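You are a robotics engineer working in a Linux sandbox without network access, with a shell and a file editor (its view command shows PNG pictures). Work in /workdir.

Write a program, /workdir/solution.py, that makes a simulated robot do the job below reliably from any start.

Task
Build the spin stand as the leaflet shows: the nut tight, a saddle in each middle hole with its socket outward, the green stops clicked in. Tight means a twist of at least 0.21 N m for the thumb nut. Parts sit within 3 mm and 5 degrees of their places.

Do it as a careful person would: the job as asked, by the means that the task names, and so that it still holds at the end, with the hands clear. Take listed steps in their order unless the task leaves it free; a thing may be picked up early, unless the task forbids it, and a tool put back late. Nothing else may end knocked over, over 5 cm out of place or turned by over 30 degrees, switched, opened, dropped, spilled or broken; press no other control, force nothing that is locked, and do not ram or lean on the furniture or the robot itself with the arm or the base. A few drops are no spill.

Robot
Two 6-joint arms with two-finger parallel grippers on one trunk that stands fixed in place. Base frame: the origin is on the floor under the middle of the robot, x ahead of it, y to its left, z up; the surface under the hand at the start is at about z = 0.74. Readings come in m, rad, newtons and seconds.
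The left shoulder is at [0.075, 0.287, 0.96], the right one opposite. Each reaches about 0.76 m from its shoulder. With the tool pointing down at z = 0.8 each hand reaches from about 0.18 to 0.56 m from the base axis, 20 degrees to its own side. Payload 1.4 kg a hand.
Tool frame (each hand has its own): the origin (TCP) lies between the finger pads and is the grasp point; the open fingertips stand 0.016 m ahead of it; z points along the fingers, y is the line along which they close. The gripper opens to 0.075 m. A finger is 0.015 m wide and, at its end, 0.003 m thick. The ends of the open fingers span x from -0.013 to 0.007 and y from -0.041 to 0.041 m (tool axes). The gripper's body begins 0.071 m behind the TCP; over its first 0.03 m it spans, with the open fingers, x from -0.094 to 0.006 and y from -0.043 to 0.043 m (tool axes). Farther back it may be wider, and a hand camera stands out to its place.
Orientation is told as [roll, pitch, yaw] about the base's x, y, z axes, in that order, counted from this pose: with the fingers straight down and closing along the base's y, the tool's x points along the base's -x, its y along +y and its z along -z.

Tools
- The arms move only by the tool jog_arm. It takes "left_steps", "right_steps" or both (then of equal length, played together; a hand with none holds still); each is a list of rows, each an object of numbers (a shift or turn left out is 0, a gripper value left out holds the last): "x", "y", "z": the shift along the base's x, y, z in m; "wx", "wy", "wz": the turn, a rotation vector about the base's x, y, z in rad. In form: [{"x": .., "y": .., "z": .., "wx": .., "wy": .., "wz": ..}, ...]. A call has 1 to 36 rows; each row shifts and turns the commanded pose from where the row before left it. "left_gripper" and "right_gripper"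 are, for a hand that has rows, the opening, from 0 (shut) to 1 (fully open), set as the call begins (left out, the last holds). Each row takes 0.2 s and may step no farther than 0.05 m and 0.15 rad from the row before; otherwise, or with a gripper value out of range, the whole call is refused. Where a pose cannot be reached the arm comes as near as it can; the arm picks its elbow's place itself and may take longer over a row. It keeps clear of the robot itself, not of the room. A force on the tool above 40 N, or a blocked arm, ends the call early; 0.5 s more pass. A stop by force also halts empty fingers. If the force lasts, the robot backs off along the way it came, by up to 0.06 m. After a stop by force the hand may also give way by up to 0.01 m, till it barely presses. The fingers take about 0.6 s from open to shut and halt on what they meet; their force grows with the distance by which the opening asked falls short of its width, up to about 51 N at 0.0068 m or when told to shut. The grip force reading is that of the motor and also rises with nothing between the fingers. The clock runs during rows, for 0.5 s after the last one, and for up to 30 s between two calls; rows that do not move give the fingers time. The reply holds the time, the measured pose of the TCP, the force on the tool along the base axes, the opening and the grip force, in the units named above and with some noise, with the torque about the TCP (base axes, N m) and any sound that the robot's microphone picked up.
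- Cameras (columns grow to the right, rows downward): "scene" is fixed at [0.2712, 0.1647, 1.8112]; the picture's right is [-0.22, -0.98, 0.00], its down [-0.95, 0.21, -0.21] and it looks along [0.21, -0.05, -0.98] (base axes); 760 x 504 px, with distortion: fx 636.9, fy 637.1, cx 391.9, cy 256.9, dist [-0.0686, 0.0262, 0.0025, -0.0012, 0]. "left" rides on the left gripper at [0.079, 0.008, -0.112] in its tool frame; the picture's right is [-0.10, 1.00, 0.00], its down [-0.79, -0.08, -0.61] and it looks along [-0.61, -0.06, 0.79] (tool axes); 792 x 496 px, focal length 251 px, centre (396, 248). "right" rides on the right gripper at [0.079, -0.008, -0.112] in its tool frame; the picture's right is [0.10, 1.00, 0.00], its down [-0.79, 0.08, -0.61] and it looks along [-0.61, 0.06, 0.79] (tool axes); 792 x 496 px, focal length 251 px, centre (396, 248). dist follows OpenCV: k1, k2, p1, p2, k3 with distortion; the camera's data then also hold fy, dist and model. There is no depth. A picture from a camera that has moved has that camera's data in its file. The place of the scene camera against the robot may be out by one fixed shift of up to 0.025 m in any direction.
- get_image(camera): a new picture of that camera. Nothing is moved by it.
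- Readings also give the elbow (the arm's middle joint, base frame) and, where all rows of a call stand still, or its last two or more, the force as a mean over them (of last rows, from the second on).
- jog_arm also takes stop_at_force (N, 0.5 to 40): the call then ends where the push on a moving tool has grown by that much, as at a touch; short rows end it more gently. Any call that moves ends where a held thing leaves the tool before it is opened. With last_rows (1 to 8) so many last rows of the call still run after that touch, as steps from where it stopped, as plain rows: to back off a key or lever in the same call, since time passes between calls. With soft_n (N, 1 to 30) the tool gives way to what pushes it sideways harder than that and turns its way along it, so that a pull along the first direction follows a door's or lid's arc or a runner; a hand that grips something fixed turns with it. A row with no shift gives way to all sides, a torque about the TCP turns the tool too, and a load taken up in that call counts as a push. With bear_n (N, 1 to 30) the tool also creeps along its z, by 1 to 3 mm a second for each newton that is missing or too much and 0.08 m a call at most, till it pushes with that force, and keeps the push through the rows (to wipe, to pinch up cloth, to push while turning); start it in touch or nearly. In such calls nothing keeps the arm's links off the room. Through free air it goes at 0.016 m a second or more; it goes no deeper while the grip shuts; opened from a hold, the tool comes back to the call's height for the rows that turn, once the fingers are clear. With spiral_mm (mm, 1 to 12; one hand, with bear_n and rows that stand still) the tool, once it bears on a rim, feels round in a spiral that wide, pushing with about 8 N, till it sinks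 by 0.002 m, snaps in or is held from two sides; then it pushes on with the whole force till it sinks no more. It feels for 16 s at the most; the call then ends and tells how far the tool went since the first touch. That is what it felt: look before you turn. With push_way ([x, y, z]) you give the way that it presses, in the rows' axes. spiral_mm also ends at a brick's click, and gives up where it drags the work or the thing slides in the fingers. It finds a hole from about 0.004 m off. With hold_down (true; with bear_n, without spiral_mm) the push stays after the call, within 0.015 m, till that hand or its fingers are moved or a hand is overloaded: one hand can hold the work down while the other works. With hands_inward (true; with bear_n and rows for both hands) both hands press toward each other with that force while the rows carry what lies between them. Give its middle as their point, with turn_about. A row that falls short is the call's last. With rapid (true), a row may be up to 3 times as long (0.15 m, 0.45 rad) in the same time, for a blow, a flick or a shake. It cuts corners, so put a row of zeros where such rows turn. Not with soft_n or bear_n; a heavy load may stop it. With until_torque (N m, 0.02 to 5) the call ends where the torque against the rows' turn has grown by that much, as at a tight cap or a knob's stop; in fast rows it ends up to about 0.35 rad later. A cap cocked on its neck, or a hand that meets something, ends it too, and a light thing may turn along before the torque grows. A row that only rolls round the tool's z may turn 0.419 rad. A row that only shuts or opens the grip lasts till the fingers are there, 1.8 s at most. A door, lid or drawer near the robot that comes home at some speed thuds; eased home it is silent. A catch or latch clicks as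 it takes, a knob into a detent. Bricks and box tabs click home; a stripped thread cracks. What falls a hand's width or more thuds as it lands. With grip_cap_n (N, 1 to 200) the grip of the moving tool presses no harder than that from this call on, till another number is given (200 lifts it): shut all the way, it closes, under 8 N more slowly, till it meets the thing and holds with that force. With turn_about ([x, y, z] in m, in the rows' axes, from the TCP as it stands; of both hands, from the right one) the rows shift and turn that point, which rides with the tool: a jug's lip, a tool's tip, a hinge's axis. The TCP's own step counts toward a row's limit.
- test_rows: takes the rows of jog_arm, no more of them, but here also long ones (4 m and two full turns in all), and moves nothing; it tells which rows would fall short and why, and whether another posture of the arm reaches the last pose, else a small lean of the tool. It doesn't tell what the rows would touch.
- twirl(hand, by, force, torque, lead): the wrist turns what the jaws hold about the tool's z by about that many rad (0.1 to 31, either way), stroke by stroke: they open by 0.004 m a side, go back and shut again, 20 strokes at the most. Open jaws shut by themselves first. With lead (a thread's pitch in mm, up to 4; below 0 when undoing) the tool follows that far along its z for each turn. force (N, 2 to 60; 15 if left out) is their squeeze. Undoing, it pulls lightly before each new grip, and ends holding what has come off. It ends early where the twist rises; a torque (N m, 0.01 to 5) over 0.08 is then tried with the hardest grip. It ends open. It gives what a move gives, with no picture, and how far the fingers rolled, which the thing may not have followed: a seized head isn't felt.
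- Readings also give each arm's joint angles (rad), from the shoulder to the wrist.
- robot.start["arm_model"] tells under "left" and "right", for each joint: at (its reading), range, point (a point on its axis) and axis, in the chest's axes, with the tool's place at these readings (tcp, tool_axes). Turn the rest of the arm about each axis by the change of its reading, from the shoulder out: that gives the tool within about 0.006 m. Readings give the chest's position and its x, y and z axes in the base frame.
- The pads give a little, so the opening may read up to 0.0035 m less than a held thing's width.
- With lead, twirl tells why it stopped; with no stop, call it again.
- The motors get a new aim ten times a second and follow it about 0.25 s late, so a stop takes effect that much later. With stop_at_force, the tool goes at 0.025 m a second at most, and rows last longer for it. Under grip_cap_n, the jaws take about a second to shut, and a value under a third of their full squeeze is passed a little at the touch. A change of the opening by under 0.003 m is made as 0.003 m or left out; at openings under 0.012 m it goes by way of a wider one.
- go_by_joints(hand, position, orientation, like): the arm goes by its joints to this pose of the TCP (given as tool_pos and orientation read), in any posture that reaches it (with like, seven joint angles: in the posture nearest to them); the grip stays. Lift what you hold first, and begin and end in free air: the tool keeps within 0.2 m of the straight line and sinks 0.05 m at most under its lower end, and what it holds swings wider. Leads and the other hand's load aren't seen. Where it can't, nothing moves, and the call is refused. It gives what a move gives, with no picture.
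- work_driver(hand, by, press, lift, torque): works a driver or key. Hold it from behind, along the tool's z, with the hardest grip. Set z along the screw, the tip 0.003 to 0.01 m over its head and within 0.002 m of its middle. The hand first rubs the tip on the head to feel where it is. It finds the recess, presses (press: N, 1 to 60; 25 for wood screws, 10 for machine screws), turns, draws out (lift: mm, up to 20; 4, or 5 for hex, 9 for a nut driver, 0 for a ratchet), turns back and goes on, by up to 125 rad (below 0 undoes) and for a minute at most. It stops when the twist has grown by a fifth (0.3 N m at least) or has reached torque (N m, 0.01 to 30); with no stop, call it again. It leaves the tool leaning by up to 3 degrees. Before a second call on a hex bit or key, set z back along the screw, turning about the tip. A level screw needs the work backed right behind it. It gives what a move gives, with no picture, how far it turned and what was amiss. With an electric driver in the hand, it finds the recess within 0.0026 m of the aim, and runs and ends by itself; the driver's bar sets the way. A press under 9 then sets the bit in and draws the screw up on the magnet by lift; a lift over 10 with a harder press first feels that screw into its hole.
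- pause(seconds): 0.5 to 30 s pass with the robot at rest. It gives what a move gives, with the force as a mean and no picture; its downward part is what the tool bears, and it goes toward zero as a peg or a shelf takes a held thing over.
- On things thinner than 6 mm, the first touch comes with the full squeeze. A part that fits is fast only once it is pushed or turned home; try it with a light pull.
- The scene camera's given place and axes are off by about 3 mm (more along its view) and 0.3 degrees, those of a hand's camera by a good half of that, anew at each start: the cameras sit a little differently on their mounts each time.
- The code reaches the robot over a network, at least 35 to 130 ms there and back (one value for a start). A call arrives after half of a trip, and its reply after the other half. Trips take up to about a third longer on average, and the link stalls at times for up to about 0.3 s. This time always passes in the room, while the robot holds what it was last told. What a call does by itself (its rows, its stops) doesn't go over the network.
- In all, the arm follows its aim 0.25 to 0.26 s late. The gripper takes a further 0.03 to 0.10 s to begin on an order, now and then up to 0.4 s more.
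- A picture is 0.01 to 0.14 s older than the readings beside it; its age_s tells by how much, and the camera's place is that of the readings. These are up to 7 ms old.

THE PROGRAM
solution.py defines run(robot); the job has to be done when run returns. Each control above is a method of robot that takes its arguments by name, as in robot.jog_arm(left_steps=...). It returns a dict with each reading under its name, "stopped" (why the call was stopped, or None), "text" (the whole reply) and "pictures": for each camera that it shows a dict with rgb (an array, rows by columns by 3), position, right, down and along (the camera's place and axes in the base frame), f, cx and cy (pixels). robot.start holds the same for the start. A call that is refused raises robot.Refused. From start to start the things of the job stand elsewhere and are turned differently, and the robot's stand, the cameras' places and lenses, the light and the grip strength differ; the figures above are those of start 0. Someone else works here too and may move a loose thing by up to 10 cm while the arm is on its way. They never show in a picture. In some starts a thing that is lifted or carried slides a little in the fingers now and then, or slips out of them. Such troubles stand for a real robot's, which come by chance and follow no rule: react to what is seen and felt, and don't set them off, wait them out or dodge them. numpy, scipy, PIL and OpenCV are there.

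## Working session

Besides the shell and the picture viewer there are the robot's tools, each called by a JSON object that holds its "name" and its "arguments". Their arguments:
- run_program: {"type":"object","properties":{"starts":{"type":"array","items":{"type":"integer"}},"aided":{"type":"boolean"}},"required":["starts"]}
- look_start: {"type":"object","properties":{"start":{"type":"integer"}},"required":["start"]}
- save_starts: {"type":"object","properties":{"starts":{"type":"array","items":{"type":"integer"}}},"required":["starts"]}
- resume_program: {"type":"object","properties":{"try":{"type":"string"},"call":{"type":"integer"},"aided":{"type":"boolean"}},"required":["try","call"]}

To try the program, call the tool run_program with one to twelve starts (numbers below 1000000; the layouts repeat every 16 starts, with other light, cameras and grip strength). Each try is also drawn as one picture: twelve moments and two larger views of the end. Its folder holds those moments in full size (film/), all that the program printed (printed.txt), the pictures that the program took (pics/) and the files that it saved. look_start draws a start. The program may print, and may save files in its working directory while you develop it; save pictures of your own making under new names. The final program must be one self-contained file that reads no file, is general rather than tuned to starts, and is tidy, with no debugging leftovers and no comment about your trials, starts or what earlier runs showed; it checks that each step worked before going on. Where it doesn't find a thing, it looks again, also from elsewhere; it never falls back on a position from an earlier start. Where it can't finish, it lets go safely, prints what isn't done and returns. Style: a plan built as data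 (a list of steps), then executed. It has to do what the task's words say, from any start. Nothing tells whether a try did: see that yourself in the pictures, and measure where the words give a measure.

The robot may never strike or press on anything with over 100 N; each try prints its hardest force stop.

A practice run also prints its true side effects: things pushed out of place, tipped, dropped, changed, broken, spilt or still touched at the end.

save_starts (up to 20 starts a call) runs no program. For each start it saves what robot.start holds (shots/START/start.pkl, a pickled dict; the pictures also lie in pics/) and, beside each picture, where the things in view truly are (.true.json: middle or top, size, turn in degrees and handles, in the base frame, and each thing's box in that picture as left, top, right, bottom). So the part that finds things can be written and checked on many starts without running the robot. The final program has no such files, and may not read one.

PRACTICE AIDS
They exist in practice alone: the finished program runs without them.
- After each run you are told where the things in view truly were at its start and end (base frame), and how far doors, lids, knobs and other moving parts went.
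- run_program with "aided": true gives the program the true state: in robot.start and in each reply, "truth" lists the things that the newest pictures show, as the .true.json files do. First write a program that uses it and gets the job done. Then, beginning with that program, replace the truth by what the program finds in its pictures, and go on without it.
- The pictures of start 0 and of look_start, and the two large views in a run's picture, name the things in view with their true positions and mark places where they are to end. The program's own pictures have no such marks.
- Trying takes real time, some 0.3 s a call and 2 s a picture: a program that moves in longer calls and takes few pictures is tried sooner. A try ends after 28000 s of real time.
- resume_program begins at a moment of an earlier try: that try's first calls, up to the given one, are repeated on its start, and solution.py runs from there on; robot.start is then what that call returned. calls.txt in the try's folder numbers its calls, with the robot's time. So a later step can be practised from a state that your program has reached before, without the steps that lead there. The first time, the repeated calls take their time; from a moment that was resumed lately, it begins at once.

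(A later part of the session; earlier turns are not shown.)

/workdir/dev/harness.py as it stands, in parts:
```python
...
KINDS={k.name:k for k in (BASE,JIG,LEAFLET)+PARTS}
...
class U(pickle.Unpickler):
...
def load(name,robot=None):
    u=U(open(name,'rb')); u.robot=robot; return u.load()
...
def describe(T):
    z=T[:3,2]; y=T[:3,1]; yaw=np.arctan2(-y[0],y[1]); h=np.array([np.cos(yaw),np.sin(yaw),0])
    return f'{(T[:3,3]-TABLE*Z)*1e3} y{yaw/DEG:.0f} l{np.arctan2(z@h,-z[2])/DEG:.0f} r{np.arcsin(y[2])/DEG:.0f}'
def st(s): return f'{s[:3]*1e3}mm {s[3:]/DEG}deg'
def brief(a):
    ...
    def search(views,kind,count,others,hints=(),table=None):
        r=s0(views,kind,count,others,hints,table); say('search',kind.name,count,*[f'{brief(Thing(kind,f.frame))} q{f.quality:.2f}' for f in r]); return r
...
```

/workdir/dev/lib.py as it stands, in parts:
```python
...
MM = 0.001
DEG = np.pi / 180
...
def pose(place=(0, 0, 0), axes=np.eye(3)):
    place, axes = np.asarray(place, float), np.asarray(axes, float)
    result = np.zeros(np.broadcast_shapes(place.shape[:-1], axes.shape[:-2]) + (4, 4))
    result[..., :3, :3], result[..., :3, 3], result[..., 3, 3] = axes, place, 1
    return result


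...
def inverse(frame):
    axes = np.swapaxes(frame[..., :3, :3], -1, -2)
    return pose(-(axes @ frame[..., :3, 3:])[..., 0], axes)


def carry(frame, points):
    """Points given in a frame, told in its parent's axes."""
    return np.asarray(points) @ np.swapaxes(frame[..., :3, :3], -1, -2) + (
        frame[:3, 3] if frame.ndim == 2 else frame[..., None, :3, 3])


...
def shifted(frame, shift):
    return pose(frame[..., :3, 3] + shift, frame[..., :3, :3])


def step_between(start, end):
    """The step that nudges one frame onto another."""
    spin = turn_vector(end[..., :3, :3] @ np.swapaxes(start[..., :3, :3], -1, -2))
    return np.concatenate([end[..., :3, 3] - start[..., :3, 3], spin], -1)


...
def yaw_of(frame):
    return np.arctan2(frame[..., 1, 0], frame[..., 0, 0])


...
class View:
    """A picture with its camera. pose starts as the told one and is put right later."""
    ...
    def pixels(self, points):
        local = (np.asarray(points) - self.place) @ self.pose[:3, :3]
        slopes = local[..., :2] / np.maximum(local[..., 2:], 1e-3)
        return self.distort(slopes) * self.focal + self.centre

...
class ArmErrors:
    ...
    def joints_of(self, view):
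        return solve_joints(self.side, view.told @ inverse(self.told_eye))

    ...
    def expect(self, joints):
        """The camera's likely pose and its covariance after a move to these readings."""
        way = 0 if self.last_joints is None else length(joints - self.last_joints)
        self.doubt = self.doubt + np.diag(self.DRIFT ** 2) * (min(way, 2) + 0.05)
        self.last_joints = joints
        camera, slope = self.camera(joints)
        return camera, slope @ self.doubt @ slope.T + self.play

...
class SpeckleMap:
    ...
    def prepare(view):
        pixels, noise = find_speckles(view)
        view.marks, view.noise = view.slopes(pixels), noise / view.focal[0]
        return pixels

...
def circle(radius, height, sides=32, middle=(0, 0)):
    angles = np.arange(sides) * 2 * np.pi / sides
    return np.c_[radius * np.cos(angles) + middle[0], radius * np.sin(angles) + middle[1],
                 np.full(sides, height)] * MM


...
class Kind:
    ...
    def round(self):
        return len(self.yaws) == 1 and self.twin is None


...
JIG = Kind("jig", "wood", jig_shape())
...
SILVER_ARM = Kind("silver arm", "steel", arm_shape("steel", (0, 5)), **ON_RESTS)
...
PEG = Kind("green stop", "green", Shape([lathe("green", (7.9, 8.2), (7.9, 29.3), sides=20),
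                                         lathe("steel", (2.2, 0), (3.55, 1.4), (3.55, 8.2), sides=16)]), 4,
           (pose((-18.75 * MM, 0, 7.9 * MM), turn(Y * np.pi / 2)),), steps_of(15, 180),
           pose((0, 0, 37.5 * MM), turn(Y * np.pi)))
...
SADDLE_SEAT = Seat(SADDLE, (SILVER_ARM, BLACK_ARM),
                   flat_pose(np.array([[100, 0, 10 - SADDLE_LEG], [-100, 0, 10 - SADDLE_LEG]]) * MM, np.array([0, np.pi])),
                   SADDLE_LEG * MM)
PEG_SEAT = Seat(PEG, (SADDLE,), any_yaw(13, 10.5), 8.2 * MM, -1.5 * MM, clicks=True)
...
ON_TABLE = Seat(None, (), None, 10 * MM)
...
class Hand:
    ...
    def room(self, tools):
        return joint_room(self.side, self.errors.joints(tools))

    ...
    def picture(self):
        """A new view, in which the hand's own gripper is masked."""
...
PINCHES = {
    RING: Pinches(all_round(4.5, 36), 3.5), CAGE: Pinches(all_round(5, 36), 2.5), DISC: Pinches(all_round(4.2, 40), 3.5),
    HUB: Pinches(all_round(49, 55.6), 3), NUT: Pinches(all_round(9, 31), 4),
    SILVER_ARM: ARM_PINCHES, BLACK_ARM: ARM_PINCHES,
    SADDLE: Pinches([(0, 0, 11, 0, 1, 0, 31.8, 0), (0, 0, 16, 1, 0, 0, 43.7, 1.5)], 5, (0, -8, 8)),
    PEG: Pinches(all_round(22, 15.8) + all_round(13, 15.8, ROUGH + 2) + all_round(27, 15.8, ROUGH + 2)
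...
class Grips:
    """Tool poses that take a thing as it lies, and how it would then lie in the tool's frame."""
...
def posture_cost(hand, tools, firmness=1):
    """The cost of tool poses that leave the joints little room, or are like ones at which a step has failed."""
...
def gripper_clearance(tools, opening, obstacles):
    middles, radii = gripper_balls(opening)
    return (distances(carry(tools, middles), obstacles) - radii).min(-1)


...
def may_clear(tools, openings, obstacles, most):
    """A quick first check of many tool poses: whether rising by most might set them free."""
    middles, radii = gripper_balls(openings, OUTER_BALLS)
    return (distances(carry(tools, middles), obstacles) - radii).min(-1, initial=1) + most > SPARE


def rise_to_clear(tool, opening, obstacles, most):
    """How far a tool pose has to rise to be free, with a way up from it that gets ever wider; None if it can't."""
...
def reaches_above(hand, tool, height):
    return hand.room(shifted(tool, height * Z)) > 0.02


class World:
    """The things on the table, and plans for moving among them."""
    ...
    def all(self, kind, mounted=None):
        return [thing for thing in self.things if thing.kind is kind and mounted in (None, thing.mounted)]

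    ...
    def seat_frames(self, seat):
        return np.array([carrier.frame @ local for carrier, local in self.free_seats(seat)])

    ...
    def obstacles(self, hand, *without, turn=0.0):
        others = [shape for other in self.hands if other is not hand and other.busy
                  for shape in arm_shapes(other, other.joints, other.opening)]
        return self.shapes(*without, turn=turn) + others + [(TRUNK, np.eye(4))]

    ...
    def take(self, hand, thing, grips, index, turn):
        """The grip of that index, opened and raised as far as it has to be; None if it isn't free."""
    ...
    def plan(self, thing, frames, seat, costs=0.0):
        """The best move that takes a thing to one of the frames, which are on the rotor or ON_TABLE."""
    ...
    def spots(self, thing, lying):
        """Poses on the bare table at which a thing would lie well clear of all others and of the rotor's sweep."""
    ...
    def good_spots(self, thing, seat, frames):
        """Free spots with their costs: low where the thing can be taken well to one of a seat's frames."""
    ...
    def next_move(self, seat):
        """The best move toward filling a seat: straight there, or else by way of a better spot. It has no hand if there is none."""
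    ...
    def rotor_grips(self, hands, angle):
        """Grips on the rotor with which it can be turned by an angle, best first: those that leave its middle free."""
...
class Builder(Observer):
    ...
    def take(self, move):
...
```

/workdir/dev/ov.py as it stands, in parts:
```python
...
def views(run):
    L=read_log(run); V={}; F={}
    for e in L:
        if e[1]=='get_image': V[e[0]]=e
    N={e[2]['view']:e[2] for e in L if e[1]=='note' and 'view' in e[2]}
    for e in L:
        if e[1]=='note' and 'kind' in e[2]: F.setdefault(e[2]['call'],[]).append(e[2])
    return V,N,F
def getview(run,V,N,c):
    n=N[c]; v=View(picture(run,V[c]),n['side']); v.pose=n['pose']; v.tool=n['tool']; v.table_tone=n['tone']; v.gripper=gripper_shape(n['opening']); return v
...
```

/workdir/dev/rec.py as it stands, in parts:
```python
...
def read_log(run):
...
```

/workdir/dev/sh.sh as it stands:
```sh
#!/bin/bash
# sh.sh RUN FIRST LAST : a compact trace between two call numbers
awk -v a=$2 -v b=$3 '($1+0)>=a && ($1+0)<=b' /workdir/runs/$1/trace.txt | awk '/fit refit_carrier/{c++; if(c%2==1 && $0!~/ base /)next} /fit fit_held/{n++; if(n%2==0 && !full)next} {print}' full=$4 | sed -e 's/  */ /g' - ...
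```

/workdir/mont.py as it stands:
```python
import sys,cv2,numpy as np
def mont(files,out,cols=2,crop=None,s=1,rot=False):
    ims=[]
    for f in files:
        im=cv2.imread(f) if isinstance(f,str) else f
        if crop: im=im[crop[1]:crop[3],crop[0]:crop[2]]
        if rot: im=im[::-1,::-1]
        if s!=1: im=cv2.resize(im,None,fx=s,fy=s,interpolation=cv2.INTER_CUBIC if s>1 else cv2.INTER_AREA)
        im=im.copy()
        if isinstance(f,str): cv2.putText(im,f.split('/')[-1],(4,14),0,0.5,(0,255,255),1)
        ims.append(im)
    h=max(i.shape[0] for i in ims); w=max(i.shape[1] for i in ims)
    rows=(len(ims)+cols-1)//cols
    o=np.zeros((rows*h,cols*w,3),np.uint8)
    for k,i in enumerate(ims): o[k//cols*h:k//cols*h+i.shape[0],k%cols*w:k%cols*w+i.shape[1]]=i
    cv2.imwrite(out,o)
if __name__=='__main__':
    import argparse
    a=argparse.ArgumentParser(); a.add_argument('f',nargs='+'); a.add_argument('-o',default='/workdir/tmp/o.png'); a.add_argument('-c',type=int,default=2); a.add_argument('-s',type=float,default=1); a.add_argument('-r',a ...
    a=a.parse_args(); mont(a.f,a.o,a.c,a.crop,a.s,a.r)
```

```bash
cd /workdir/dev; python3 ovs.py 029 38:275:c 38:278:c 39:383:c 39:386:c 38:321:c 41:269:c 38:589:c 38:592:c -s 300 -c 4; cd ..; grep -h -B1 -A1 "fit fit_held \(black\|silver\)" runs/029_start{32,33,34,37,44,46}/trace.txt | grep "fit_held" | awk '{k=$4; q=$6; $1=$2=$3=$4=$5=""; print k,$0}' | sed 's/  */ /g' | awk 'NR%16==2' | cut -c1-90 | head -12; dev/sh.sh 029_start39 120 128 1 | grep -v -E "===|free_hands|sink|step|align|->" | cut -c1-135
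```

```text
silver q0.40 n387 d[1.3 0.0 0.7]mm [-0.4 -1.1 0.9]deg
silver q0.77 n317 d[ 0.1 0.0 -1.6]mm [-1.0 0.7 0.1]deg
silver q0.80 n328 d[0.1 0.0 0.6]mm [0.1 0.4 0.1]deg
black q0.86 n290 d[-0.2 0.1 0.1]mm [-0.1 0.5 0.1]deg
silver q0.73 n303 d[-0.2 0.5 0.3]mm [0.1 0.3 0.1]deg
black q0.76 n358 d[ 1.0 0.6 -0.3]mm [0.8 0.4 0.3]deg
silver q0.76 n297 d[0.2 0.3 1.4]mm [-0.2 0.4 0.2]deg
black q0.78 n304 d[-0.4 -0.5 0.3]mm [-0.1 -0.1 0.3]deg
silver q0.83 n335 d[0.0 0.3 0.1]mm [0.0 0.1 0.5]deg
black q0.86 n305 d[0.1 0.1 0.5]mm [0.2 0.0 0.3]deg
silver q0.81 n331 d[0.9 0.3 0.2]mm [0.1 0.1 0.3]deg
black q0.82 n306 d[ 0.1 -0.3 0.3]mm [ 0.0 -0.2 0.1]deg
 121 lk 25/32 sd0.56 tool [367.8 292.1 88.5] y105 l-0 r0
 121 L red hub q0.57 n351 d[0.1 -0.0 0.2]mm [-0.0 -0.0 0.1]deg
 121 L red hub q0.28 n350 d[0.1 0.1 0.1]mm [-0.0 -0.0 1.0]deg
 123 lk 25/34 sd0.54 tool [369.4 293.3 88.0] y105 l-0 r-0
 123 L red hub q0.54 n356 d[-0.0 -0.2 0.1]mm [-0.0 0.0 -0.0]deg
 123 L red hub q0.30 n364 d[-0.1 -0.1 0.0]mm [0.0 -0.0 -2.2]deg
 124 glide l rows10 trail[0.3 -0.2 0.6] F[-0.5 -0.8 2.8] open69.6
 125 take.set_opening l rows1 trail[0.1 -0.6 0.4] F[0.1 0.3 5.0] open54.8
 126 lk 23/28 sd0.50 tool [369.5 292.5 60.1] y105 l-0 r-0
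 127 glide l rows5 trail[1.0 -0.4 -4.2] F[0.9 0.3 -5.2] open54.8
 127 set_down left red hub base@[457 61 0] [0.0 0.0 -696.0] y-40 l180 r0 0
 127 go left [457.5 61.3 159.9] y70 l-0 r-0 0.0548
 128 travel.follow l rows14 trail[0.0 0.0 0.0] F[0.3 0.4 0.0] open0.0 stopped=stopped in row 4 (left hand): the held thing left the too
 128 TROUBLE the left arm fell short: stopped in row 4 (left hand): the held thing left the tool; the commanded pose is now the measure
```

View /workdir/tmp/o.png

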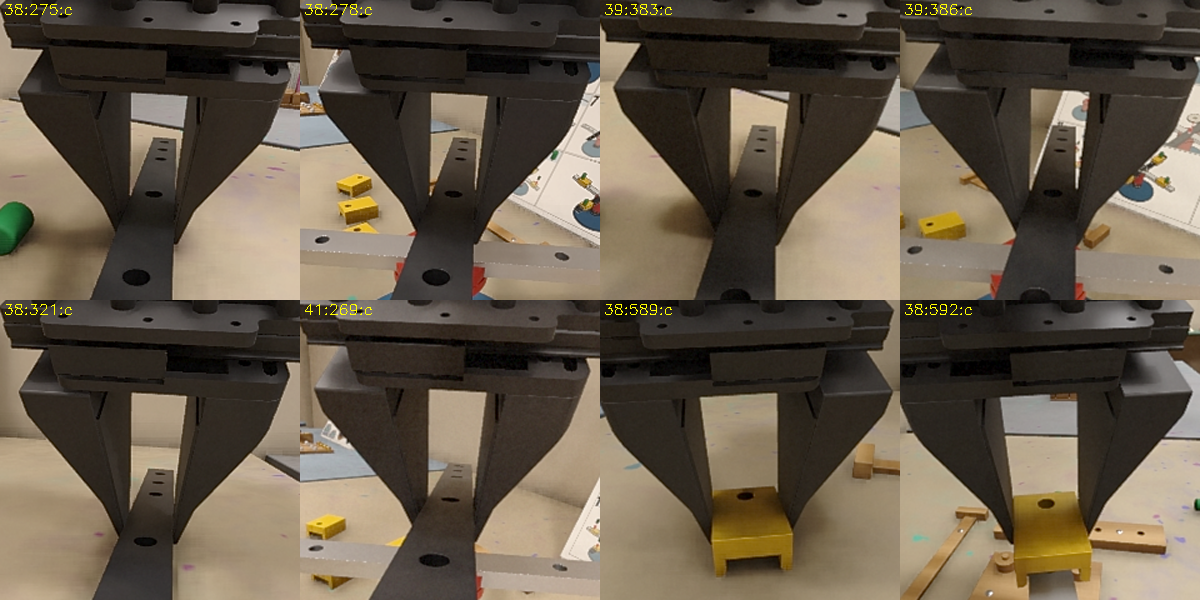

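```bash
cd /workdir; dev/sh.sh 029_start38 247 275 1 | grep -v -E "===|free_hands|sink|step|align|->|reach|travel" | cut -c1-125; cd dev; python3 ovs.py 029 38:264:f 38:272:f 38:272 38:278:0 38:278:1 -s 560 -c 2
```

```text
 248 lk 27/33 sd0.65 tool [361.8 -7.6 148.9] y49 l39 r-1
 248 C silver arm q0.78 n175 d[0.2 -0.4 0.0]mm [0.0 -0.0 0.0]deg
 250 lk 27/33 sd0.54 tool [368.8 1.4 127.5] y51 l41 r-1
 250 C silver arm q0.70 n159 d[-0.0 -0.5 0.0]mm [-0.0 0.0 -0.0]deg
 252 lk 26/33 sd0.51 tool [364.2 -2.4 121.7] y50 l40 r0
 252 C silver arm q0.71 n147 d[-0.1 -0.3 0.0]mm [-0.0 0.0 -0.0]deg
 253 glide l rows5 trail[0.1 -0.4 1.3] F[-0.4 1.5 2.3] open36.4
 254 turn_rotor.set_opening l rows1 trail[-0.1 0.0 0.1] F[-0.8 1.0 1.6] open24.4
 256 turn_rotor.follow l rows40 trail[-0.3 -0.9 -2.4] F[-4.2 -0.5 0.0] open24.4
 257 turn_rotor.set_opening l rows1 trail[-0.7 -1.1 -2.3] F[-0.3 -1.2 -0.4] open36.4
 258 glide l rows5 trail[-0.3 0.2 -4.0] F[0.6 -0.4 -4.0] open36.4
 259 lk 36/38 sd0.49 tool [343.4 200.3 129.5] y-40 l39 r1
 259 C silver arm q0.61 n193 d[0.7 1.6 0.0]mm [-0.1 -0.1 0.0]deg
 259 take [right black arm@[480 -270 0] [468.2 -249.6 17.4] y-60 l28 r0 open36 turn0 c2.1]
 259 go right [468.2 -249.6 97.4] y-60 l28 r0 0.036
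 262 lk 40/47 sd0.47 tool [463.4 -247.4 98.6] y-60 l27 r0
 262 L black arm q0.54 n353 d[1.0 -4.9 0.4]mm [0.0 0.1 -2.0]deg
 264 lk 29/33 sd0.39 tool [473.4 -252.0 31.3] y-62 l28 r0
 264 L black arm q0.47 n308 d[-0.6 -2.0 0.1]mm [0.0 0.0 0.7]deg
 264 SURPRISE the black arm lies otherwise
 264 take [right black arm@[480 -277 1] [469.1 -256.2 18.0] y-61 l28 r-0 open36 turn0 c2.1]
 264 go right [469.2 -256.2 98.0] y-61 l28 r-0 0.036
 266 lk 39/48 sd0.45 tool [471.9 -255.8 93.2] y-63 l28 r1
 266 L black arm q0.67 n246 d[-0.1 1.9 0.2]mm [0.1 0.0 -0.3]deg
 268 lk 30/36 sd0.39 tool [466.5 -255.0 37.4] y-61 l27 r-1
 268 L black arm q0.51 n426 d[1.1 -2.5 0.2]mm [0.1 0.0 -0.1]deg
 270 lk 27/31 sd0.39 tool [472.0 -255.8 28.6] y-61 l28 r0
 270 L black arm q0.46 n316 d[-0.3 0.1 0.2]mm [0.1 0.0 0.3]deg
 272 lk 27/31 sd0.38 tool [471.8 -256.3 29.5] y-62 l28 r0
 272 L black arm q0.46 n323 d[-0.2 0.2 0.2]mm [0.1 0.0 -0.0]deg
 273 glide r rows5 trail[0.7 -0.2 -0.3] F[-0.7 -0.8 2.4] open36.4
 274 take.set_opening r rows1 trail[0.6 -1.1 -0.5] F[-3.6 0.0 3.0] open21.7
 275 lk 25/29 sd0.40 tool [471.3 -256.8 18.1] y-62 l28 r0
```

View /workdir/tmp/o.png

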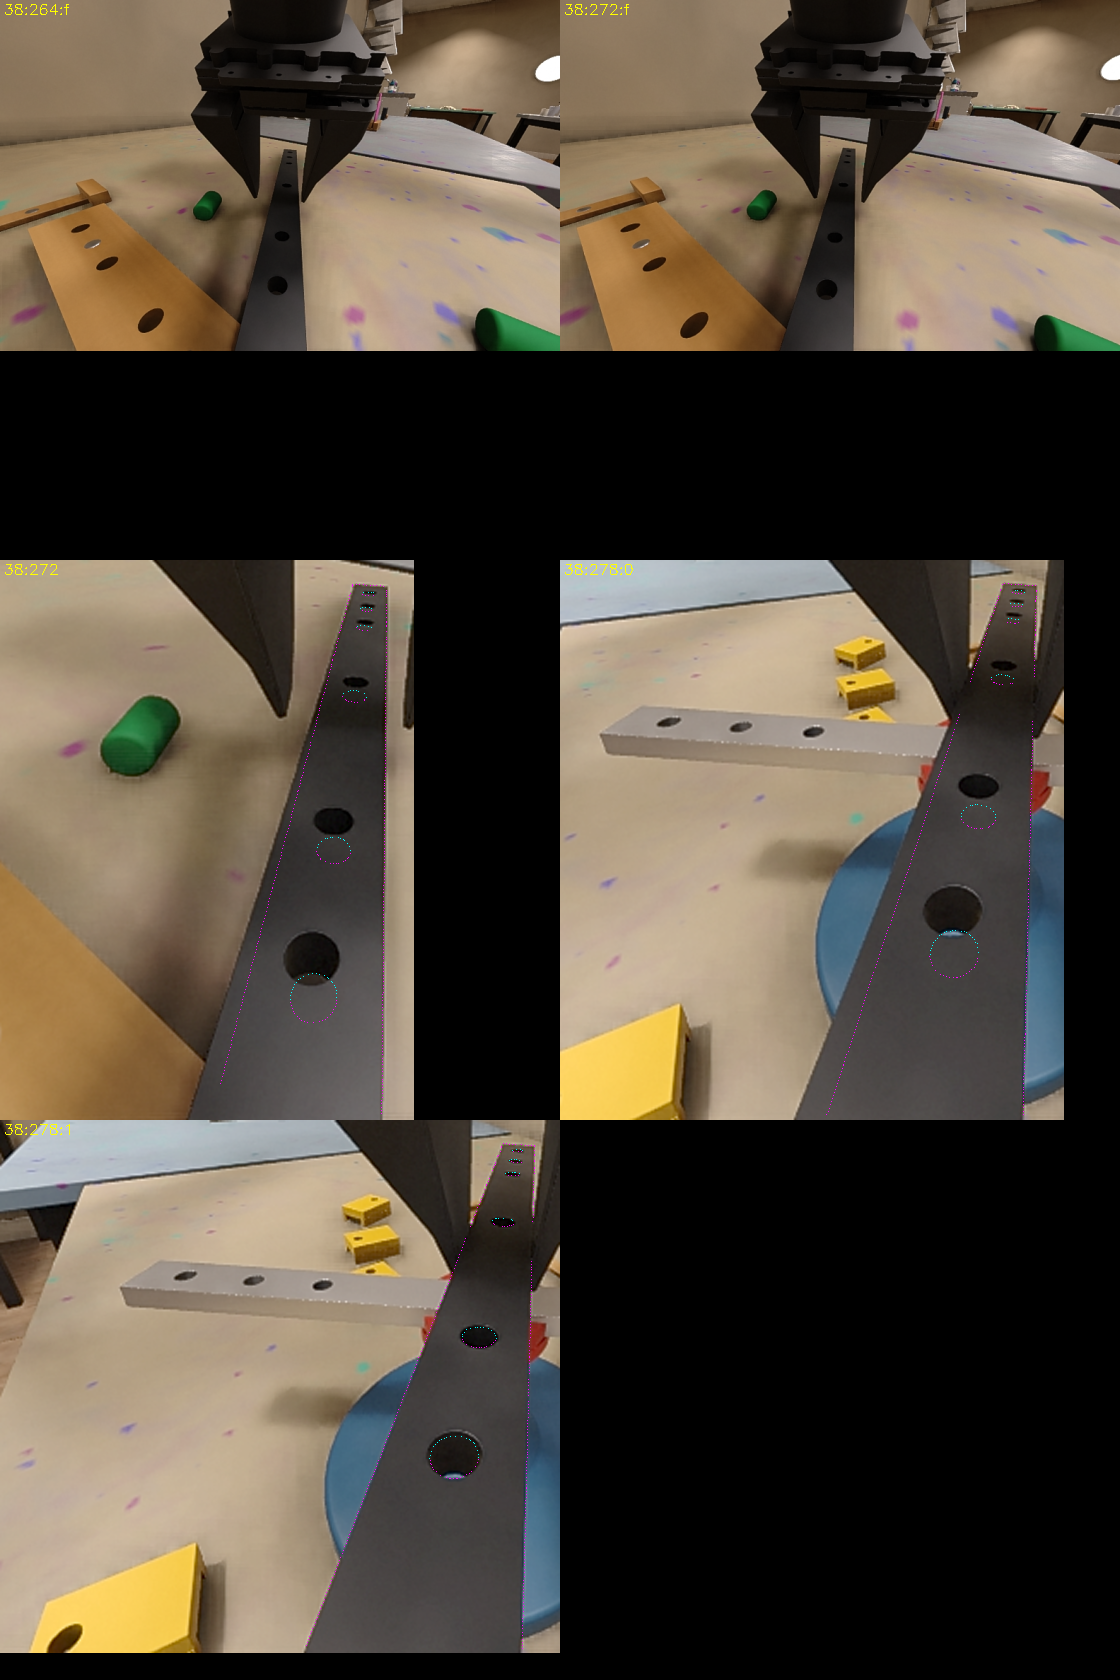

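```bash
cd /workdir; sed -n '/def inside/,/^$/p' src/e_shapes.py; for x in "41 503" "44 523" "46 573" "33 31" "45 147" "45 206" "45 52"; do set -- $x; echo "== $x"; dev/sh.sh 029_start$1 $(($2-3)) $2 1 | grep -E " L |take \[" | tail -3| cut -c1-125; done; cd dev; python3 ovs.py 029 41:503:c 44:523:c 46:573:c 33:31:c 45:147:c 45:206:c 41:722:c 45:52:c -s 300 -c 4
```

```text
    def inside(self, colour):
        """Points well inside the solids of a colour."""
        return np.vstack([0.35 * solid.middle + 0.65 * solid.corners for solid in self.solids if solid.colour == colour])

== 41 503
 501 L saddle q0.84 n116 d[0.0 -0.3 0.1]mm [0.0 -0.0 -0.2]deg
 503 L saddle q0.01 n152 d[0.5 0.8 0.0]mm [0.0 -0.0 -0.5]deg
 503 L saddle q0.01 n150 d[0.5 0.8 0.0]mm [0.0 -0.0 -0.5]deg
== 44 523
 521 L saddle q0.85 n116 d[-0.3 -0.1 0.0]mm [-0.0 -0.0 -0.1]deg
 523 L saddle q0.00 n145 d[0.2 0.2 0.0]mm [0.0 0.0 0.1]deg
 523 L saddle q0.00 n147 d[0.2 0.1 0.0]mm [0.0 0.0 0.1]deg
== 46 573
 571 L green stop q0.71 n53 d[-0.2 -0.0 0.0]mm [0.0 -0.0 0.0]deg
 573 L green stop q0.03 n79 d[0.8 -0.1 0.0]mm [-0.0 0.0 0.3]deg
 573 L green stop q0.02 n71 d[0.3 -0.3 0.0]mm [-0.0 0.0 -0.3]deg
== 33 31
 29 L bearing ring q0.42 n122 d[0.1 0.0 -0.1]mm [0.0 -0.0 -0.0]deg
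 31 L bearing ring q0.28 n128 d[-0.4 0.1 0.0]mm [0.0 0.0 -0.0]deg
== 45 147
 144 take [left bearing ring@[485 -34 18] [485.9 -30.3 31.4] y80 l-16 r0 open50 turn0 c1.4]
 147 L bearing ring q0.05 n90 d[0.2 -0.5 -0.0]mm [-0.0 -0.0 -0.0]deg
== 45 206
 204 L red hub q0.32 n289 d[0.2 -0.0 0.1]mm [-0.0 0.0 3.4]deg
 206 L red hub q0.02 n335 d[-0.5 -1.0 0.0]mm [-0.0 -0.0 1.7]deg
 206 L red hub q0.03 n340 d[0.1 -1.0 0.0]mm [0.0 -0.0 0.9]deg
== 45 52
 50 L green stop q0.79 n65 d[-0.2 -0.1 -0.0]mm [0.0 0.0 -0.0]deg
 52 L green stop q0.70 n86 d[0.1 -0.1 -0.0]mm [0.0 0.0 0.0]deg
 52 L green stop q0.78 n64 d[0.1 -0.2 0.0]mm [0.0 0.0 -0.2]deg
```

```bash
cd /workdir; dev/sh.sh 029_start41 714 723 1 | grep -v -E "===|free_hands|step|align|->|reach|travel" | cut -c1-125; dev/sh.sh 029_start45 140 147 1 | grep -v -E "===|free_hands|step|align|->|reach|fit_m" | cut -c1-125;  cd dev; python3 ovs.py 029 41:503:c 44:523:c 46:573:c 33:31:0 45:147:c 45:206:c 41:722:c 45:52:c -s 300 -c 4
```

```text
 714 glide l rows5 trail[-0.3 -1.6 -1.2] F[0.5 0.1 -4.1] open33.3
 714 check_seated left green stop@[470 217 105] green stop saddle@[475 204 95]
 715 lk 32/46 sd0.49 tool [468.6 224.8 161.1] y101 l-46 r-0
 715 C saddle q0.75 n79 d[0.1 -0.4 0.0]mm [0.0 0.0 -0.0]deg
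 715 offset_of . green stop@[469 216 105] .
 715 fit fit_mounted green stop q0.83 n36 d[0.2 -0.6 0.1]mm [0.5 0.2 0.0]deg
 715 fit fit_mounted green stop q0.72 n46 d[-0.3 0.6 -1.6]mm [0.4 0.3 0.1]deg
 715 mount green stop
 715 fetch green stop
 715 lay_aside [left green stop@[379 61 8] [379.1 87.2 18.3] y73 l-17 r-20 open30 turn0 c4.3]
 715 take [left green stop@[379 61 8] [379.1 87.2 18.3] y73 l-17 r-20 open30 turn0 c4.3]
 715 go left [353.0 95.2 93.5] y73 l-17 r-20 0.0298
 718 lk 25/31 sd0.53 tool [350.2 92.5 97.1] y72 l-18 r-20
 718 L green stop q0.74 n52 d[0.1 0.3 0.0]mm [-0.0 0.0 -0.4]deg
 718 L green stop q0.63 n53 d[0.4 0.2 0.0]mm [-0.0 0.0 -0.6]deg
 719 sink l rows13 trail[4.0 0.5 -2.8] F[-0.7 -0.2 2.3] open29.4
 720 lk 15/17 sd0.53 tool [378.0 89.4 38.4] y74 l-16 r-21
 720 L green stop q0.73 n66 d[-0.2 0.0 0.0]mm [-0.0 -0.0 -0.2]deg
 720 L green stop q0.60 n65 d[-0.3 -0.0 0.0]mm [-0.0 -0.0 0.3]deg
 721 sink l rows9 trail[0.6 -0.1 0.6] F[0.6 0.4 2.5] open29.4
 722 lk 13/19 sd0.53 tool [373.3 88.4 38.6] y73 l-17 r-20
 722 L green stop q0.73 n72 d[0.2 -0.1 0.0]mm [-0.0 0.0 0.4]deg
 722 L green stop q0.61 n70 d[-0.1 0.0 0.0]mm [0.0 0.0 0.3]deg
 723 glide l rows8 trail[-4.2 0.5 3.1] F[-5.9 10.5 16.6] open29.4
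 723 TROUBLE a finger came down on something at the green stop
 140 glide l rows5 trail[-0.4 0.1 0.5] F[-0.3 0.0 2.4] open33.5
 141 lk 15/18 sd0.47 tool [459.1 159.3 52.4] y-130 l-19 r0
 141 H ball cage q0.52 n87 d[0.5 0.8 -0.4]mm [0.4 0.1 -0.1]deg
 141 H ball cage q0.53 n86 d[0.4 0.7 -1.7]mm [0.2 0.0 -0.1]deg
 141 C base q0.50 n464 d[-0.0 0.2 -0.3]mm [-0.1 0.0 0.0]deg
 141 let_go left 0.007
 142 let_go.set_opening l rows1 trail[1.3 -1.2 0.6] F[0.0 -0.3 1.5] open43.6
 143 glide l rows5 trail[2.3 -1.2 -3.6] F[0.6 0.0 -2.7] open43.6
 143 check_seated left ball cage@[461 162 34] ball cage base@[461 162 0]
 144 lk 26/30 sd0.38 tool [461.3 157.7 77.2] y-130 l-20 r1
 144 C base q0.50 n477 d[0.0 -0.0 -0.0]mm [0.0 -0.1 -0.0]deg
 144 offset_of . ball cage@[461 162 34] .
 144 mount bearing ring
 144 fetch bearing ring
 144 take [left bearing ring@[485 -34 18] [485.9 -30.3 31.4] y80 l-16 r0 open50 turn0 c1.4]
 144 go left [485.9 -30.3 111.4] y80 l-16 r0 0.05
 145 travel.follow l rows3 trail[2.7 -2.3 -4.2] F[0.8 -0.5 -2.0] open43.6
 146 travel.follow l rows31 trail[-4.7 2.5 -8.3] F[3.2 -2.0 -1.7] open50.6
 147 lk 0/54 sd1.86 tool [482.1 -28.7 104.2] y79 l-14 r1
 147 L bearing ring q0.05 n90 d[0.2 -0.5 -0.0]mm [-0.0 -0.0 -0.0]deg
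 147 TROUBLE the bearing ring is not where it was
```

View /workdir/tmp/o.png

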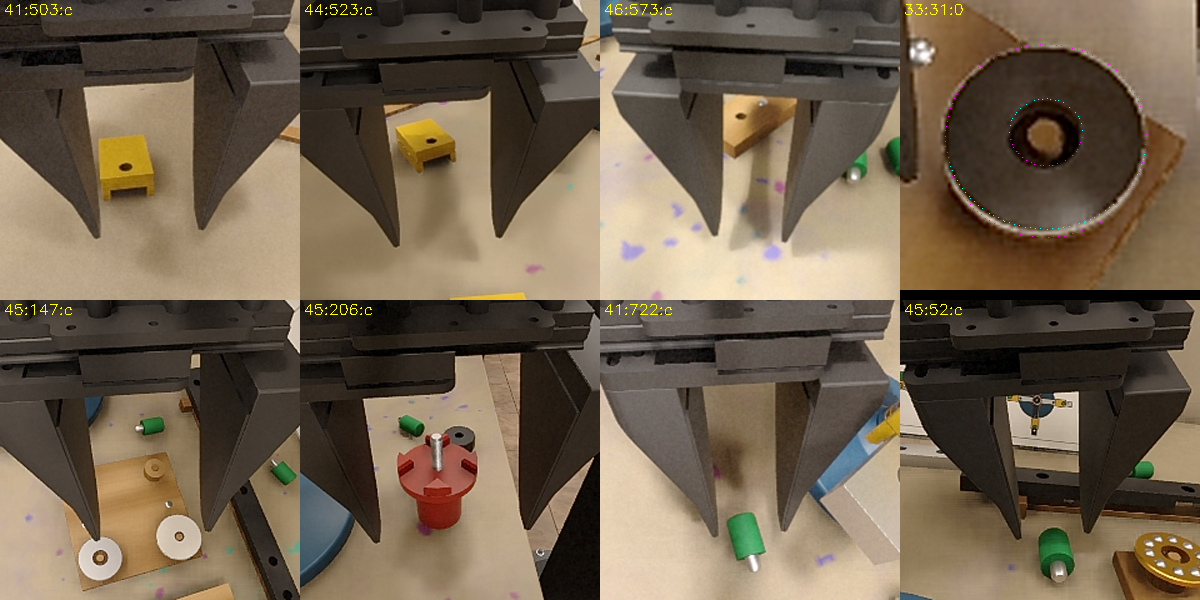

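```bash
cd /workdir; dev/sh.sh 029_start44 612 615 | tail -4| cut -c1-150; cat > /tmp/t.py <<'EOF'
import sys; sys.path.insert(0,'/workdir/dev')
from harness import *
B=load('/workdir/runs/029_start44/state_t4.pkl'); w=B.world
print([brief(t) for t in w.rotor], yaw_of(w.all(SILVER_ARM)[0].frame)/DEG)
m=w.next_move(SADDLE_SEAT); print(brief(m))
for a in (30,-30,60,-60,90,-90,120,-120,150,-150,180):
    g=next(w.rotor_grips(B.hands,a*DEG),None); print(a,brief(g) if g else None)
B=load('/workdir/runs/029_start46/state_t4.pkl'); w=B.world
p=w.all(PEG,False)[0]; print(brief(p),[brief(t) for t in w.things if not t.mounted],[len(h.setbacks) for h in B.hands])
g=Grips(p,PINCHES[PEG],True)
for h in B.hands:
    r=h.room(g.tools); i=np.argsort(-r)[:5]; print(h.side,np.round(r[i],3).tolist(),[describe(g.tools[k]) for k in i[:3]],(r>0.04).sum(), h.errors.values.round(3).tolist())
    print([bool(w.take(h,p,g,k,0.0)) for k in np.argsort(-r)[:30]])
EOF
python3 /tmp/t.py; cat src/b_kinematics.py | sed -n '/^def joint_room/,/^class/p'; sed -n '/def place/,/def refine/p' src/d_mapping.py
```

```text
 615 fetch saddle
 615 turn_rotor -2.618
 615 TROUBLE no grip to turn the rotor by
 615 === state t4 at call 615 cpu 117
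['bearing ring@[500  13  30]', 'ball cage@[500  13  34]', 'red hub@[500  13  44]', 'silver arm@[500  13  94]', 'bearing ring@[500  13  40]', 'black arm@[500  13  94]', 'saddle@[471 109  94]', 'clamp disc@[500  13 104]', 'thumb nut@[500  13 108]', 'saddle@[404 -16  94]', 'saddle@[596  42  94]'] -162.98372248119117
[left saddle@[487 366   0] [487.3 365.2  25.6] y-35 l0 r0 open58 turn-150 c4.4]
30 [left black arm@[500  13  94] [457.7 151.2 108.6] y-73 l48 r0 open36 turn0 c1.4]
-30 [left silver arm@[500  13  94] [362.4 -29.0 108.7] y17 l44 r0 open36 turn0 c1.8]
60 [left black arm@[500  13  94] [457.8 150.7 109.0] y-73 l44 r0 open36 turn0 c1.8]
-60 [left silver arm@[500  13  94] [362.4 -29.0 108.7] y17 l44 r0 open36 turn0 c1.8]
90 [left black arm@[500  13  94] [457.8 150.7 109.0] y-73 l44 r0 open36 turn0 c1.8]
-90 [left silver arm@[500  13  94] [362.4 -29.0 108.7] y17 l44 r0 open36 turn0 c1.8]
120 None
-120 [left silver arm@[500  13  94] [363.4 -28.7 109.4] y17 l36 r0 open36 turn0 c3.5]
150 None
-150 None
180 None
green stop@[ 660 -216    8] ['base@[461  61   0]', 'jig@[461  58   1]', 'leaflet@[728  62   2]', 'green stop@[ 660 -216    8]'] [0, 0]
left [-0.407, -0.422, -0.437, -0.44, -0.442] ['[ 663.6 -220.7   13.6] y103 l-44 r-30', '[ 663.5 -221.2   14.0] y103 l-40 r-30', '[ 663.6 -220.7   13.6] y-77 l56 r30'] 0 [-0.016, -0.003, 0.003, -0.001, -0.012, 0.004, 0.018, -0.016, -0.062, 0.004, -0.001]
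[False, False, False, False, False, False, False, False, False, False, False, False, False, False, False, False, False, False, False, False, False, False, False, False, False, False, False, False, False, False]
right [0.531, 0.529, 0.52, 0.517, 0.513] ['[ 660.8 -226.2   13.6] y-29 l56 r30', '[ 660.9 -227.7   13.6] y-18 l56 r30', '[ 666.3 -233.4   13.6] y-29 l56 r30'] 1077 [0.014, -0.006, 0.0, 0.002, -0.018, -0.001, 0.019, -0.003, 0.05, 0.018, -0.031]
[False, False, False, False, False, True, False, False, False, False, False, True, False, False, True, True, True, False, False, False, False, True, False, False, False, True, False, False, False, False]
def joint_room(side, joints):
    """How far the joints may turn till a range ends, or the camera nears the forearm, or the wrist the trunk."""
    swing, lift, elbow, pitch, roll, spin = np.moveaxis(joints, -1, 0)
    x, y = CAMERA_ON_WRIST[0] * np.cos(spin), CAMERA_ON_WRIST[0] * np.sin(spin)
    y, z = y * np.cos(roll) - CAMERA_ON_WRIST[2] * np.sin(roll), y * np.sin(roll) + CAMERA_ON_WRIST[2] * np.cos(roll)
    z = z + LINKS[3, 2]
    camera = np.stack([x * np.cos(pitch) + z * np.sin(pitch), y, z * np.cos(pitch) - x * np.sin(pitch)], -1)
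    nearest = np.clip(camera @ LINKS[2] / (LINKS[2] @ LINKS[2]), -1, 0)[..., None] * LINKS[2]
    out = LINKS[0, 0] + length(LINKS[1]) * np.sin(lift) + length(LINKS[2]) * np.sin(lift + elbow + STRAIGHT)
    wrist = np.hypot(SHOULDER[side][0] + out * np.cos(swing), 0.7 * (SHOULDER[side][1] + out * np.sin(swing)))
    return np.min([(np.minimum(joints - JOINT_RANGE[:, 0], JOINT_RANGE[:, 1] - joints) * ROOM_WEIGHTS).min(-1) - 0.02,
                   (length(camera - nearest) - 0.055) / 0.12, (wrist - 0.215) / 0.22], 0)


def within_range(side, joints):
    """Joint angles kept off their ends. The tool leans outward, about its TCP, where the wrist is at its end."""
    low, high = JOINT_RANGE[:, 0] + (0.02, 0.02, 0.06, 0.02, 0.02, 0.02), JOINT_RANGE[:, 1] - 0.02
    tool = forward(side, joints)
    for _ in range(4):
        excess = np.maximum(joints[..., 3:4] - high[3], 0)
        if excess.any():
            tool = pose(tool[..., :3, 3], turn(-0.8 * excess * link_frames(side, joints)[1][..., 3, :]) @ tool[..., :3, :3])
            joints = solve_joints(side, tool)
    lack = np.maximum(low[2] - np.maximum(joints[..., 2:3], -STRAIGHT), 0)
    return np.clip(joints - lack * (0, 0.49, 0, 0.51, 0, 0), low, high)


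def tool_axes(yaw, lean=0.0, roll=0.0):
    """The tool heading along yaw, its fingers leaning that way by lean and sideways by roll."""
    return (turn(np.multiply.outer(yaw, Z)) @ turn(np.multiply.outer(roll, X))
            @ turn(np.multiply.outer(-lean, Y)) @ TOOL_DOWN)


def way_up(tool):
    """The steepest way up along the fingers' faces."""
    return unit(Z - tool[2, 1] * tool[:3, 1])


def read_tool(reply, side):
    axes = Rotation.from_euler("xyz", reply[side + "_orientation"]).as_matrix() @ TOOL_DOWN
    return pose(reply[side + "_tool_pos"], axes)


    def place(self, view, errors):
        """Finds a hand picture's true pose and lets the arm's errors learn from it."""
        view.joints = errors.joints_of(view)
        view.pose, doubt = errors.expect(view.joints)
        self.prepare(view)
        view.hits, view.doubt = 0, doubt
        if len(view.marks) < 4:
            return
        wanted = max(5, 0.4 * len(view.marks))
        result = self.settle(view, view.pose, doubt, np.zeros(6), (6, 4, 2.5, 1.5, 1, 1))
        if result[3] < wanted or np.trace(doubt[3:, 3:]) > 0.02 ** 2:
            result = max(result, self.search(view, view.pose, 1.5 * doubt), key=lambda found: found[0])
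        if result[3] >= max(5, 0.15 * len(view.marks)):
            _, view.pose, firmness, view.hits = result
            view.doubt = np.linalg.inv(np.linalg.inv(doubt) + firmness)
            errors.learn(view.joints, view.pose, firmness)

    def adjust(self, views, errors):
        """One step of a joint least-squares fit of the views, the arms' errors and the map."""
        first = {side: 6 * len(views) + 11 * index for index, side in enumerate(errors)}
        size = 6 * len(views) + 11 * len(errors)
        normal = np.diag(np.r_[np.zeros(size), np.full(2 * len(self.spots), 1e3)])
        pull, seen = np.zeros(len(normal)), np.zeros(len(self.spots))

        def add(columns, slope, error):
            np.add.at(normal, (columns[:, :, None], columns[:, None]), np.swapaxes(slope, 1, 2) @ slope)
            np.add.at(pull, columns, np.einsum("nia,ni->na", slope, error))

        for index, view in enumerate(views):
            own = 6 * index + np.arange(6)
            spot, error, by_camera, by_point, depth = self.match(view, view.pose)
            miss = length(error) / np.hypot(view.noise, self.blur / np.maximum(depth, 0.03))
            weight = (miss < 3) / view.noise / np.sqrt(1 + (miss / 1.5) ** 2)
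            view.known = miss < 3
            np.add.at(seen, spot[view.known], 1)
            add(np.c_[np.tile(own, (len(spot), 1)), size + 2 * spot, size + 2 * spot + 1],
                np.concatenate([by_camera, by_point[..., :2]], -1) * weight[:, None, None], error * weight[:, None])
            if view.side:
                camera, slope = errors[view.side].camera(view.joints)
                scale = 1 / np.repeat([0.8 * MM, 0.003], 3)
                add(np.r_[own, first[view.side] + np.arange(11)][None], (np.c_[np.eye(6), -slope] * scale[:, None])[None],
                    (step_between(view.pose, camera) * scale)[None])
            else:
                scale = 1 / np.repeat([15 * MM, 0.006], 3)
                add(own[None], np.diag(scale)[None], (step_between(view.pose, view.told) * scale)[None])
        for side, arm in errors.items():
            add(first[side] + np.arange(11)[None], np.diag(1 / arm.FIRST)[None], (-arm.values / arm.FIRST)[None])
        change = np.linalg.solve(normal, pull)
        for index, view in enumerate(views):
            view.pose = nudged(view.pose, change[6 * index:6 * index + 6])
        for side, arm in errors.items():
            arm.values = arm.values + change[first[side]:first[side] + 11]
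        self.spots[:, :2] += change[size:].reshape(-1, 2)
        return seen

    def add_spots(self, views):
        """Adds the speckles that the hand pictures show and the map lacks."""
        found = [meet_level(view.pose, view.marks[~view.known]) for view in views if view.side]
        points = np.vstack([points[depth < 0.45] for points, depth in found])
        tree, used, new = cKDTree(points), np.zeros(len(points), bool), []
        for point in points:
            group = [index for index in tree.query_ball_point(point, 2.5 * MM) if not used[index]]
            if len(group) > 1:
                used[group] = True
                new.append(points[group].mean(0))
        self.spots = np.vstack([self.spots] + new)

    def refine(self, views, errors):
```

```bash
cd /workdir; cat > /tmp/t.py <<'EOF'
import sys; sys.path.insert(0,'/workdir/dev')
from harness import *
B=load('/workdir/runs/029_start46/state_t4.pkl'); w=B.world
p=w.all(PEG,False)[0]; h=B.hands[1]
print(describe(p.frame),(inverse(w.all(JIG)[0].frame)@p.frame)[:3,3]*1e3)
g=Grips(p,PINCHES[PEG],True)
pr=g.cost+posture_cost(h,g.tools); u=np.argsort(pr)[:np.isfinite(pr).sum()]; print(len(u))
still=w.obstacles(h,p,*w.rotor); u=u[may_clear(g.tools[u],g.width[u]+6*MM,still,g.give[u])]; print(len(u))
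ok=np.array([bool(w.take(h,p,g,k,0.0)) for k in u[:400]]); print(np.flatnonzero(ok)[:30],[ (describe(g.tools[k]),round(pr[k],1)) for k in u[:400][ok][:4]])
for k in u[:3]:
    print(describe(g.tools[k]),round(pr[k],1),[rise_to_clear(g.tools[k],o,w.obstacles(h),g.give[k]) for o in (0.03,0.025)],[ (t.kind.name,round(gripper_clearance(shifted(g.tools[k],3*MM*Z),0.03,[(t.kind.shape,t.frame)])*1e3,1)) for t in w.things if not t.mounted], reaches_above(h,g.tools[k],0.03))
EOF
python3 /tmp/t.py; sed -n '/    def settle/,/    def place/p' src/d_mapping.py; grep -h "look .* hits 0/" runs/029_*/trace.txt | awk '{print $5}' | sort | uniq -c | sort -k2.3n | awk '{printf "%s×%s ",$1,$2}'
```

```text
[ 660.5 -216.3    7.9] y127 l-90 r-0 [ 199.5 -274.2    6.9]
1077
452
[ 0  1  2  3  4  5  6  7  8  9 10 11 12 13 14 15 16 23 24 25 29 30 31 32 38 39 44 45 46 47] [('[ 669.5 -230.3   15.7] y-53 l40 r10', np.float64(1.2)), ('[ 669.3 -232.8   16.2] y-53 l30 r20', np.float64(1.3)), ('[ 669.6 -233.3   16.4] y-53 l25 r20', np.float64(1.3)), ('[ 669.8 -230.8   16.0] y-53 l36 r10', np.float64(1.4))]
[ 669.5 -230.3   15.7] y-53 l40 r10 1.2 [np.float64(0.0025), None] [('base', np.float64(1.5)), ('jig', np.float64(1.5)), ('leaflet', np.float64(1.5)), ('green stop', np.float64(1.5))] True
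[ 669.3 -232.8   16.2] y-53 l30 r20 1.3 [None, None] [('base', np.float64(-1.1)), ('jig', np.float64(-1.1)), ('leaflet', np.float64(-1.1)), ('green stop', np.float64(-1.1))] True
[ 669.6 -233.3   16.4] y-53 l25 r20 1.3 [None, None] [('base', np.float64(-1.0)), ('jig', np.float64(-1.0)), ('leaflet', np.float64(-1.0)), ('green stop', np.float64(-1.0))] True
    def settle(self, view, expected, doubt, step, widths):
        """Draws a camera pose onto the map. Gives a score, the pose, its firmness and the hits."""
        prior = np.linalg.inv(doubt)
        for width in widths:
            _, error, slope, _, depth = self.match(view, nudged(expected, step))
            noise = width * np.hypot(view.noise, self.blur / np.maximum(depth, 0.03))
            miss = length(error) / noise
            weight = 1 / (noise * (1 + (miss / 2.5) ** 2)) ** 2
            firmness = np.einsum("n,nia,nib->ab", weight, slope, slope)
            pull = np.einsum("n,nia,ni->a", weight, slope, error) - prior @ step
            step = step + np.linalg.solve(firmness + prior, pull)
        score = np.exp(-0.25 * miss ** 2).sum() - 0.1 * step @ prior @ step
        return score, nudged(expected, step), firmness, int((miss < 2.5).sum())

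    def search(self, view, expected, doubt):
        """Tries many camera poses round the expected one and settles the likeliest."""
        steps = np.random.default_rng(0).multivariate_normal(np.zeros(6), doubt, 3000)
        ground, depth = meet_level(nudged(expected, steps), view.marks[:70])
        away = cKDTree(self.spots).query(ground, distance_upper_bound=0.03)[0]
        scores = np.exp(-0.5 * (away / (0.02 * depth)) ** 2).sum(-1)
        return max((self.settle(view, expected, doubt, step, (3, 2.5, 2, 1.5, 1, 1, 1))
                    for step in steps[np.argsort(-scores)[:20]]), key=lambda result: result[0])

    def place(self, view, errors):
1×0/0 1×0/1 1×0/10 1×0/11 1×0/33 1×0/36 1×0/42 1×0/54 1×0/7 1×0/8 1×0/9 2×0/2 3×0/4 3×0/6 4×0/3 5×0/5 
```

```bash
cd /workdir; cat > /tmp/t.py <<'EOF'
import sys; sys.path.insert(0,'/workdir/dev')
from harness import *
B=load('/workdir/runs/029_start46/state_t4.pkl'); w=B.world
p=w.all(PEG,False)[0]; h=B.hands[1]
fr=w.seat_frames(PEG_SEAT); spots,costs=w.good_spots(p,PEG_SEAT,fr); print(len(spots),costs[:3],np.isfinite(costs).sum(),[describe(s) for s in spots[:3]])
g0=World.gap; n=[0]
def gap(s,*a,**k):
    r=g0(s,*a,**k); n[0]+=1
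    if n[0]<4: print('gap',r)
    return r
World.gap=gap
m=w.plan(p,spots,ON_TABLE,costs); print(brief(m),n)
import pickle
from resurvey import masked,ov
V,N,F=ov.views('029_start45'); E=load('/workdir/runs/029_start45/state_m2.pkl'); hand=E.hands[0]
for r,c in (('45',147),):
    v=View(picture('029_start45',V[c]),'left'); v.joints=hand.errors.joints_of(v); P0,doubt=hand.errors.expect(v.joints); E.map.prepare(v)
    print(np.sqrt(np.diag(doubt))*[1e3,1e3,1e3,57,57,57],len(v.marks))
    for k in (1.5,4,9,25):
        res=E.map.search(v,P0,k*doubt); print(k,round(res[0],1),res[3],st(step_between(P0,res[1])))
EOF
python3 /tmp/t.py; grep -E "look .* hits 0/(33|36|42|54)" runs/029_*/trace.txt | cut -c1-140
```

```text
300 [2.2 2.2 2.2] 300 ['[468.8 480.0   7.9] y180 l90 r0', '[494.4 407.9   7.9] y140 l90 r0', '[446.7 498.5   7.9] y-80 l90 r0']
[none] [0]
[1.0187 0.8534 1.2960 0.2785 0.3051 0.2723] 54
1.5 1.0 1 [ 0.5127 -0.0907  0.0724]mm [-0.0361 -0.1511  0.0751]deg
4 0.9 2 [ 4.1599 -0.9289 -0.5413]mm [-0.3663 -1.5790  0.4390]deg
9 1.7 3 [-6.8210  0.4413  0.9228]mm [-0.2863  0.9671 -1.7998]deg
25 3.3 8 [12.3960 -1.4391 20.7955]mm [-3.2677 -4.7618 -0.0497]deg
runs/029_start44/trace.txt: 298   look right hits 0/36 sd1.37 tool [ 563.8 -116.9  200.0] y-9 l25 r-5 vs model [-0.0  0.0  0.0]
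runs/029_start45/trace.txt: 147      look left hits 0/54 sd1.86 tool [482.1 -28.7 104.2] y79 l-14 r1 vs model [0.0 0.0 0.0]
runs/029_start45/trace.txt: 160   look left hits 0/42 sd1.40 tool [556.4 119.0 160.0] y10 l27 r5 vs model [0.0 0.0 0.0]
runs/029_start45/trace.txt: 286    look left hits 0/33 sd1.17 tool [684.4 565.1  22.1] y-76 l1 r41 vs model [ 0.0  0.0 -0.0]
```

```bash
cd /workdir; cat > /tmp/t.py <<'EOF'
import sys; sys.path.insert(0,'/workdir/dev')
from harness import *
from resurvey import masked,ov
from tools import mont
V,N,F=ov.views('029_start45'); E=load('/workdir/runs/029_start45/state_m2.pkl'); hand=E.hands[0]
L=read_log('029_start45')
for e in L:
    if e[0] in (146,147,148) and e[1]!='note': print(e[0],e[1],{k:v for k,v in e[3].items() if k in('left_joint angles','left_tool_pos','left_orientation','time')}, e[3].get('pictures',{}) and {k:c.get('age_s') for k,c in e[3]['pictures'].items()}, e[3]['text'][:0])
ims=[]
for c in (147,):
    v=ov.getview('029_start45',V,N,c); im=v.rgb[...,::-1].copy()
    ok=(E.map.spots-v.place)@v.pose[:3,2]>0.03
    for p in v.pixels(E.map.spots[ok]).astype(int): cv2.circle(im,tuple(p),4,(0,0,255),1)
    for n,f,m in N[c]['things']:
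        if n in('jig','clamp disc','bearing ring','base'):
            P=carry(f,KINDS[n].shape.edges[:,0]); P=P[(P-v.place)@v.pose[:3,2]>0.03]
            for p in v.pixels(P).astype(int): cv2.circle(im,tuple(p),0,(255,0,255),1)
    ims.append(im[::-1,::-1])
cv2.imwrite('/workdir/tmp/o.png',ims[0])
EOF
python3 /tmp/t.py
```

```text
146 jog_arm {'time': 277.7, 'left_tool_pos': [0.4877, -0.0226, 0.8382], 'left_orientation': [0.118, 0.204, 1.428], 'left_joint angles': [0.499, 1.326, 0.0, 0.323, 1.536, 1.339, 1.908]} {} 
147 get_image {} {'left': 0.024} 
148 jog_arm {'time': 278.7, 'left_tool_pos': [0.4921, -0.0255, 0.8401], 'left_orientation': [0.1, 0.216, 1.433], 'left_joint angles': [0.497, 1.307, 0.0, 0.353, 1.499, 1.333, 1.918]} {} 
```

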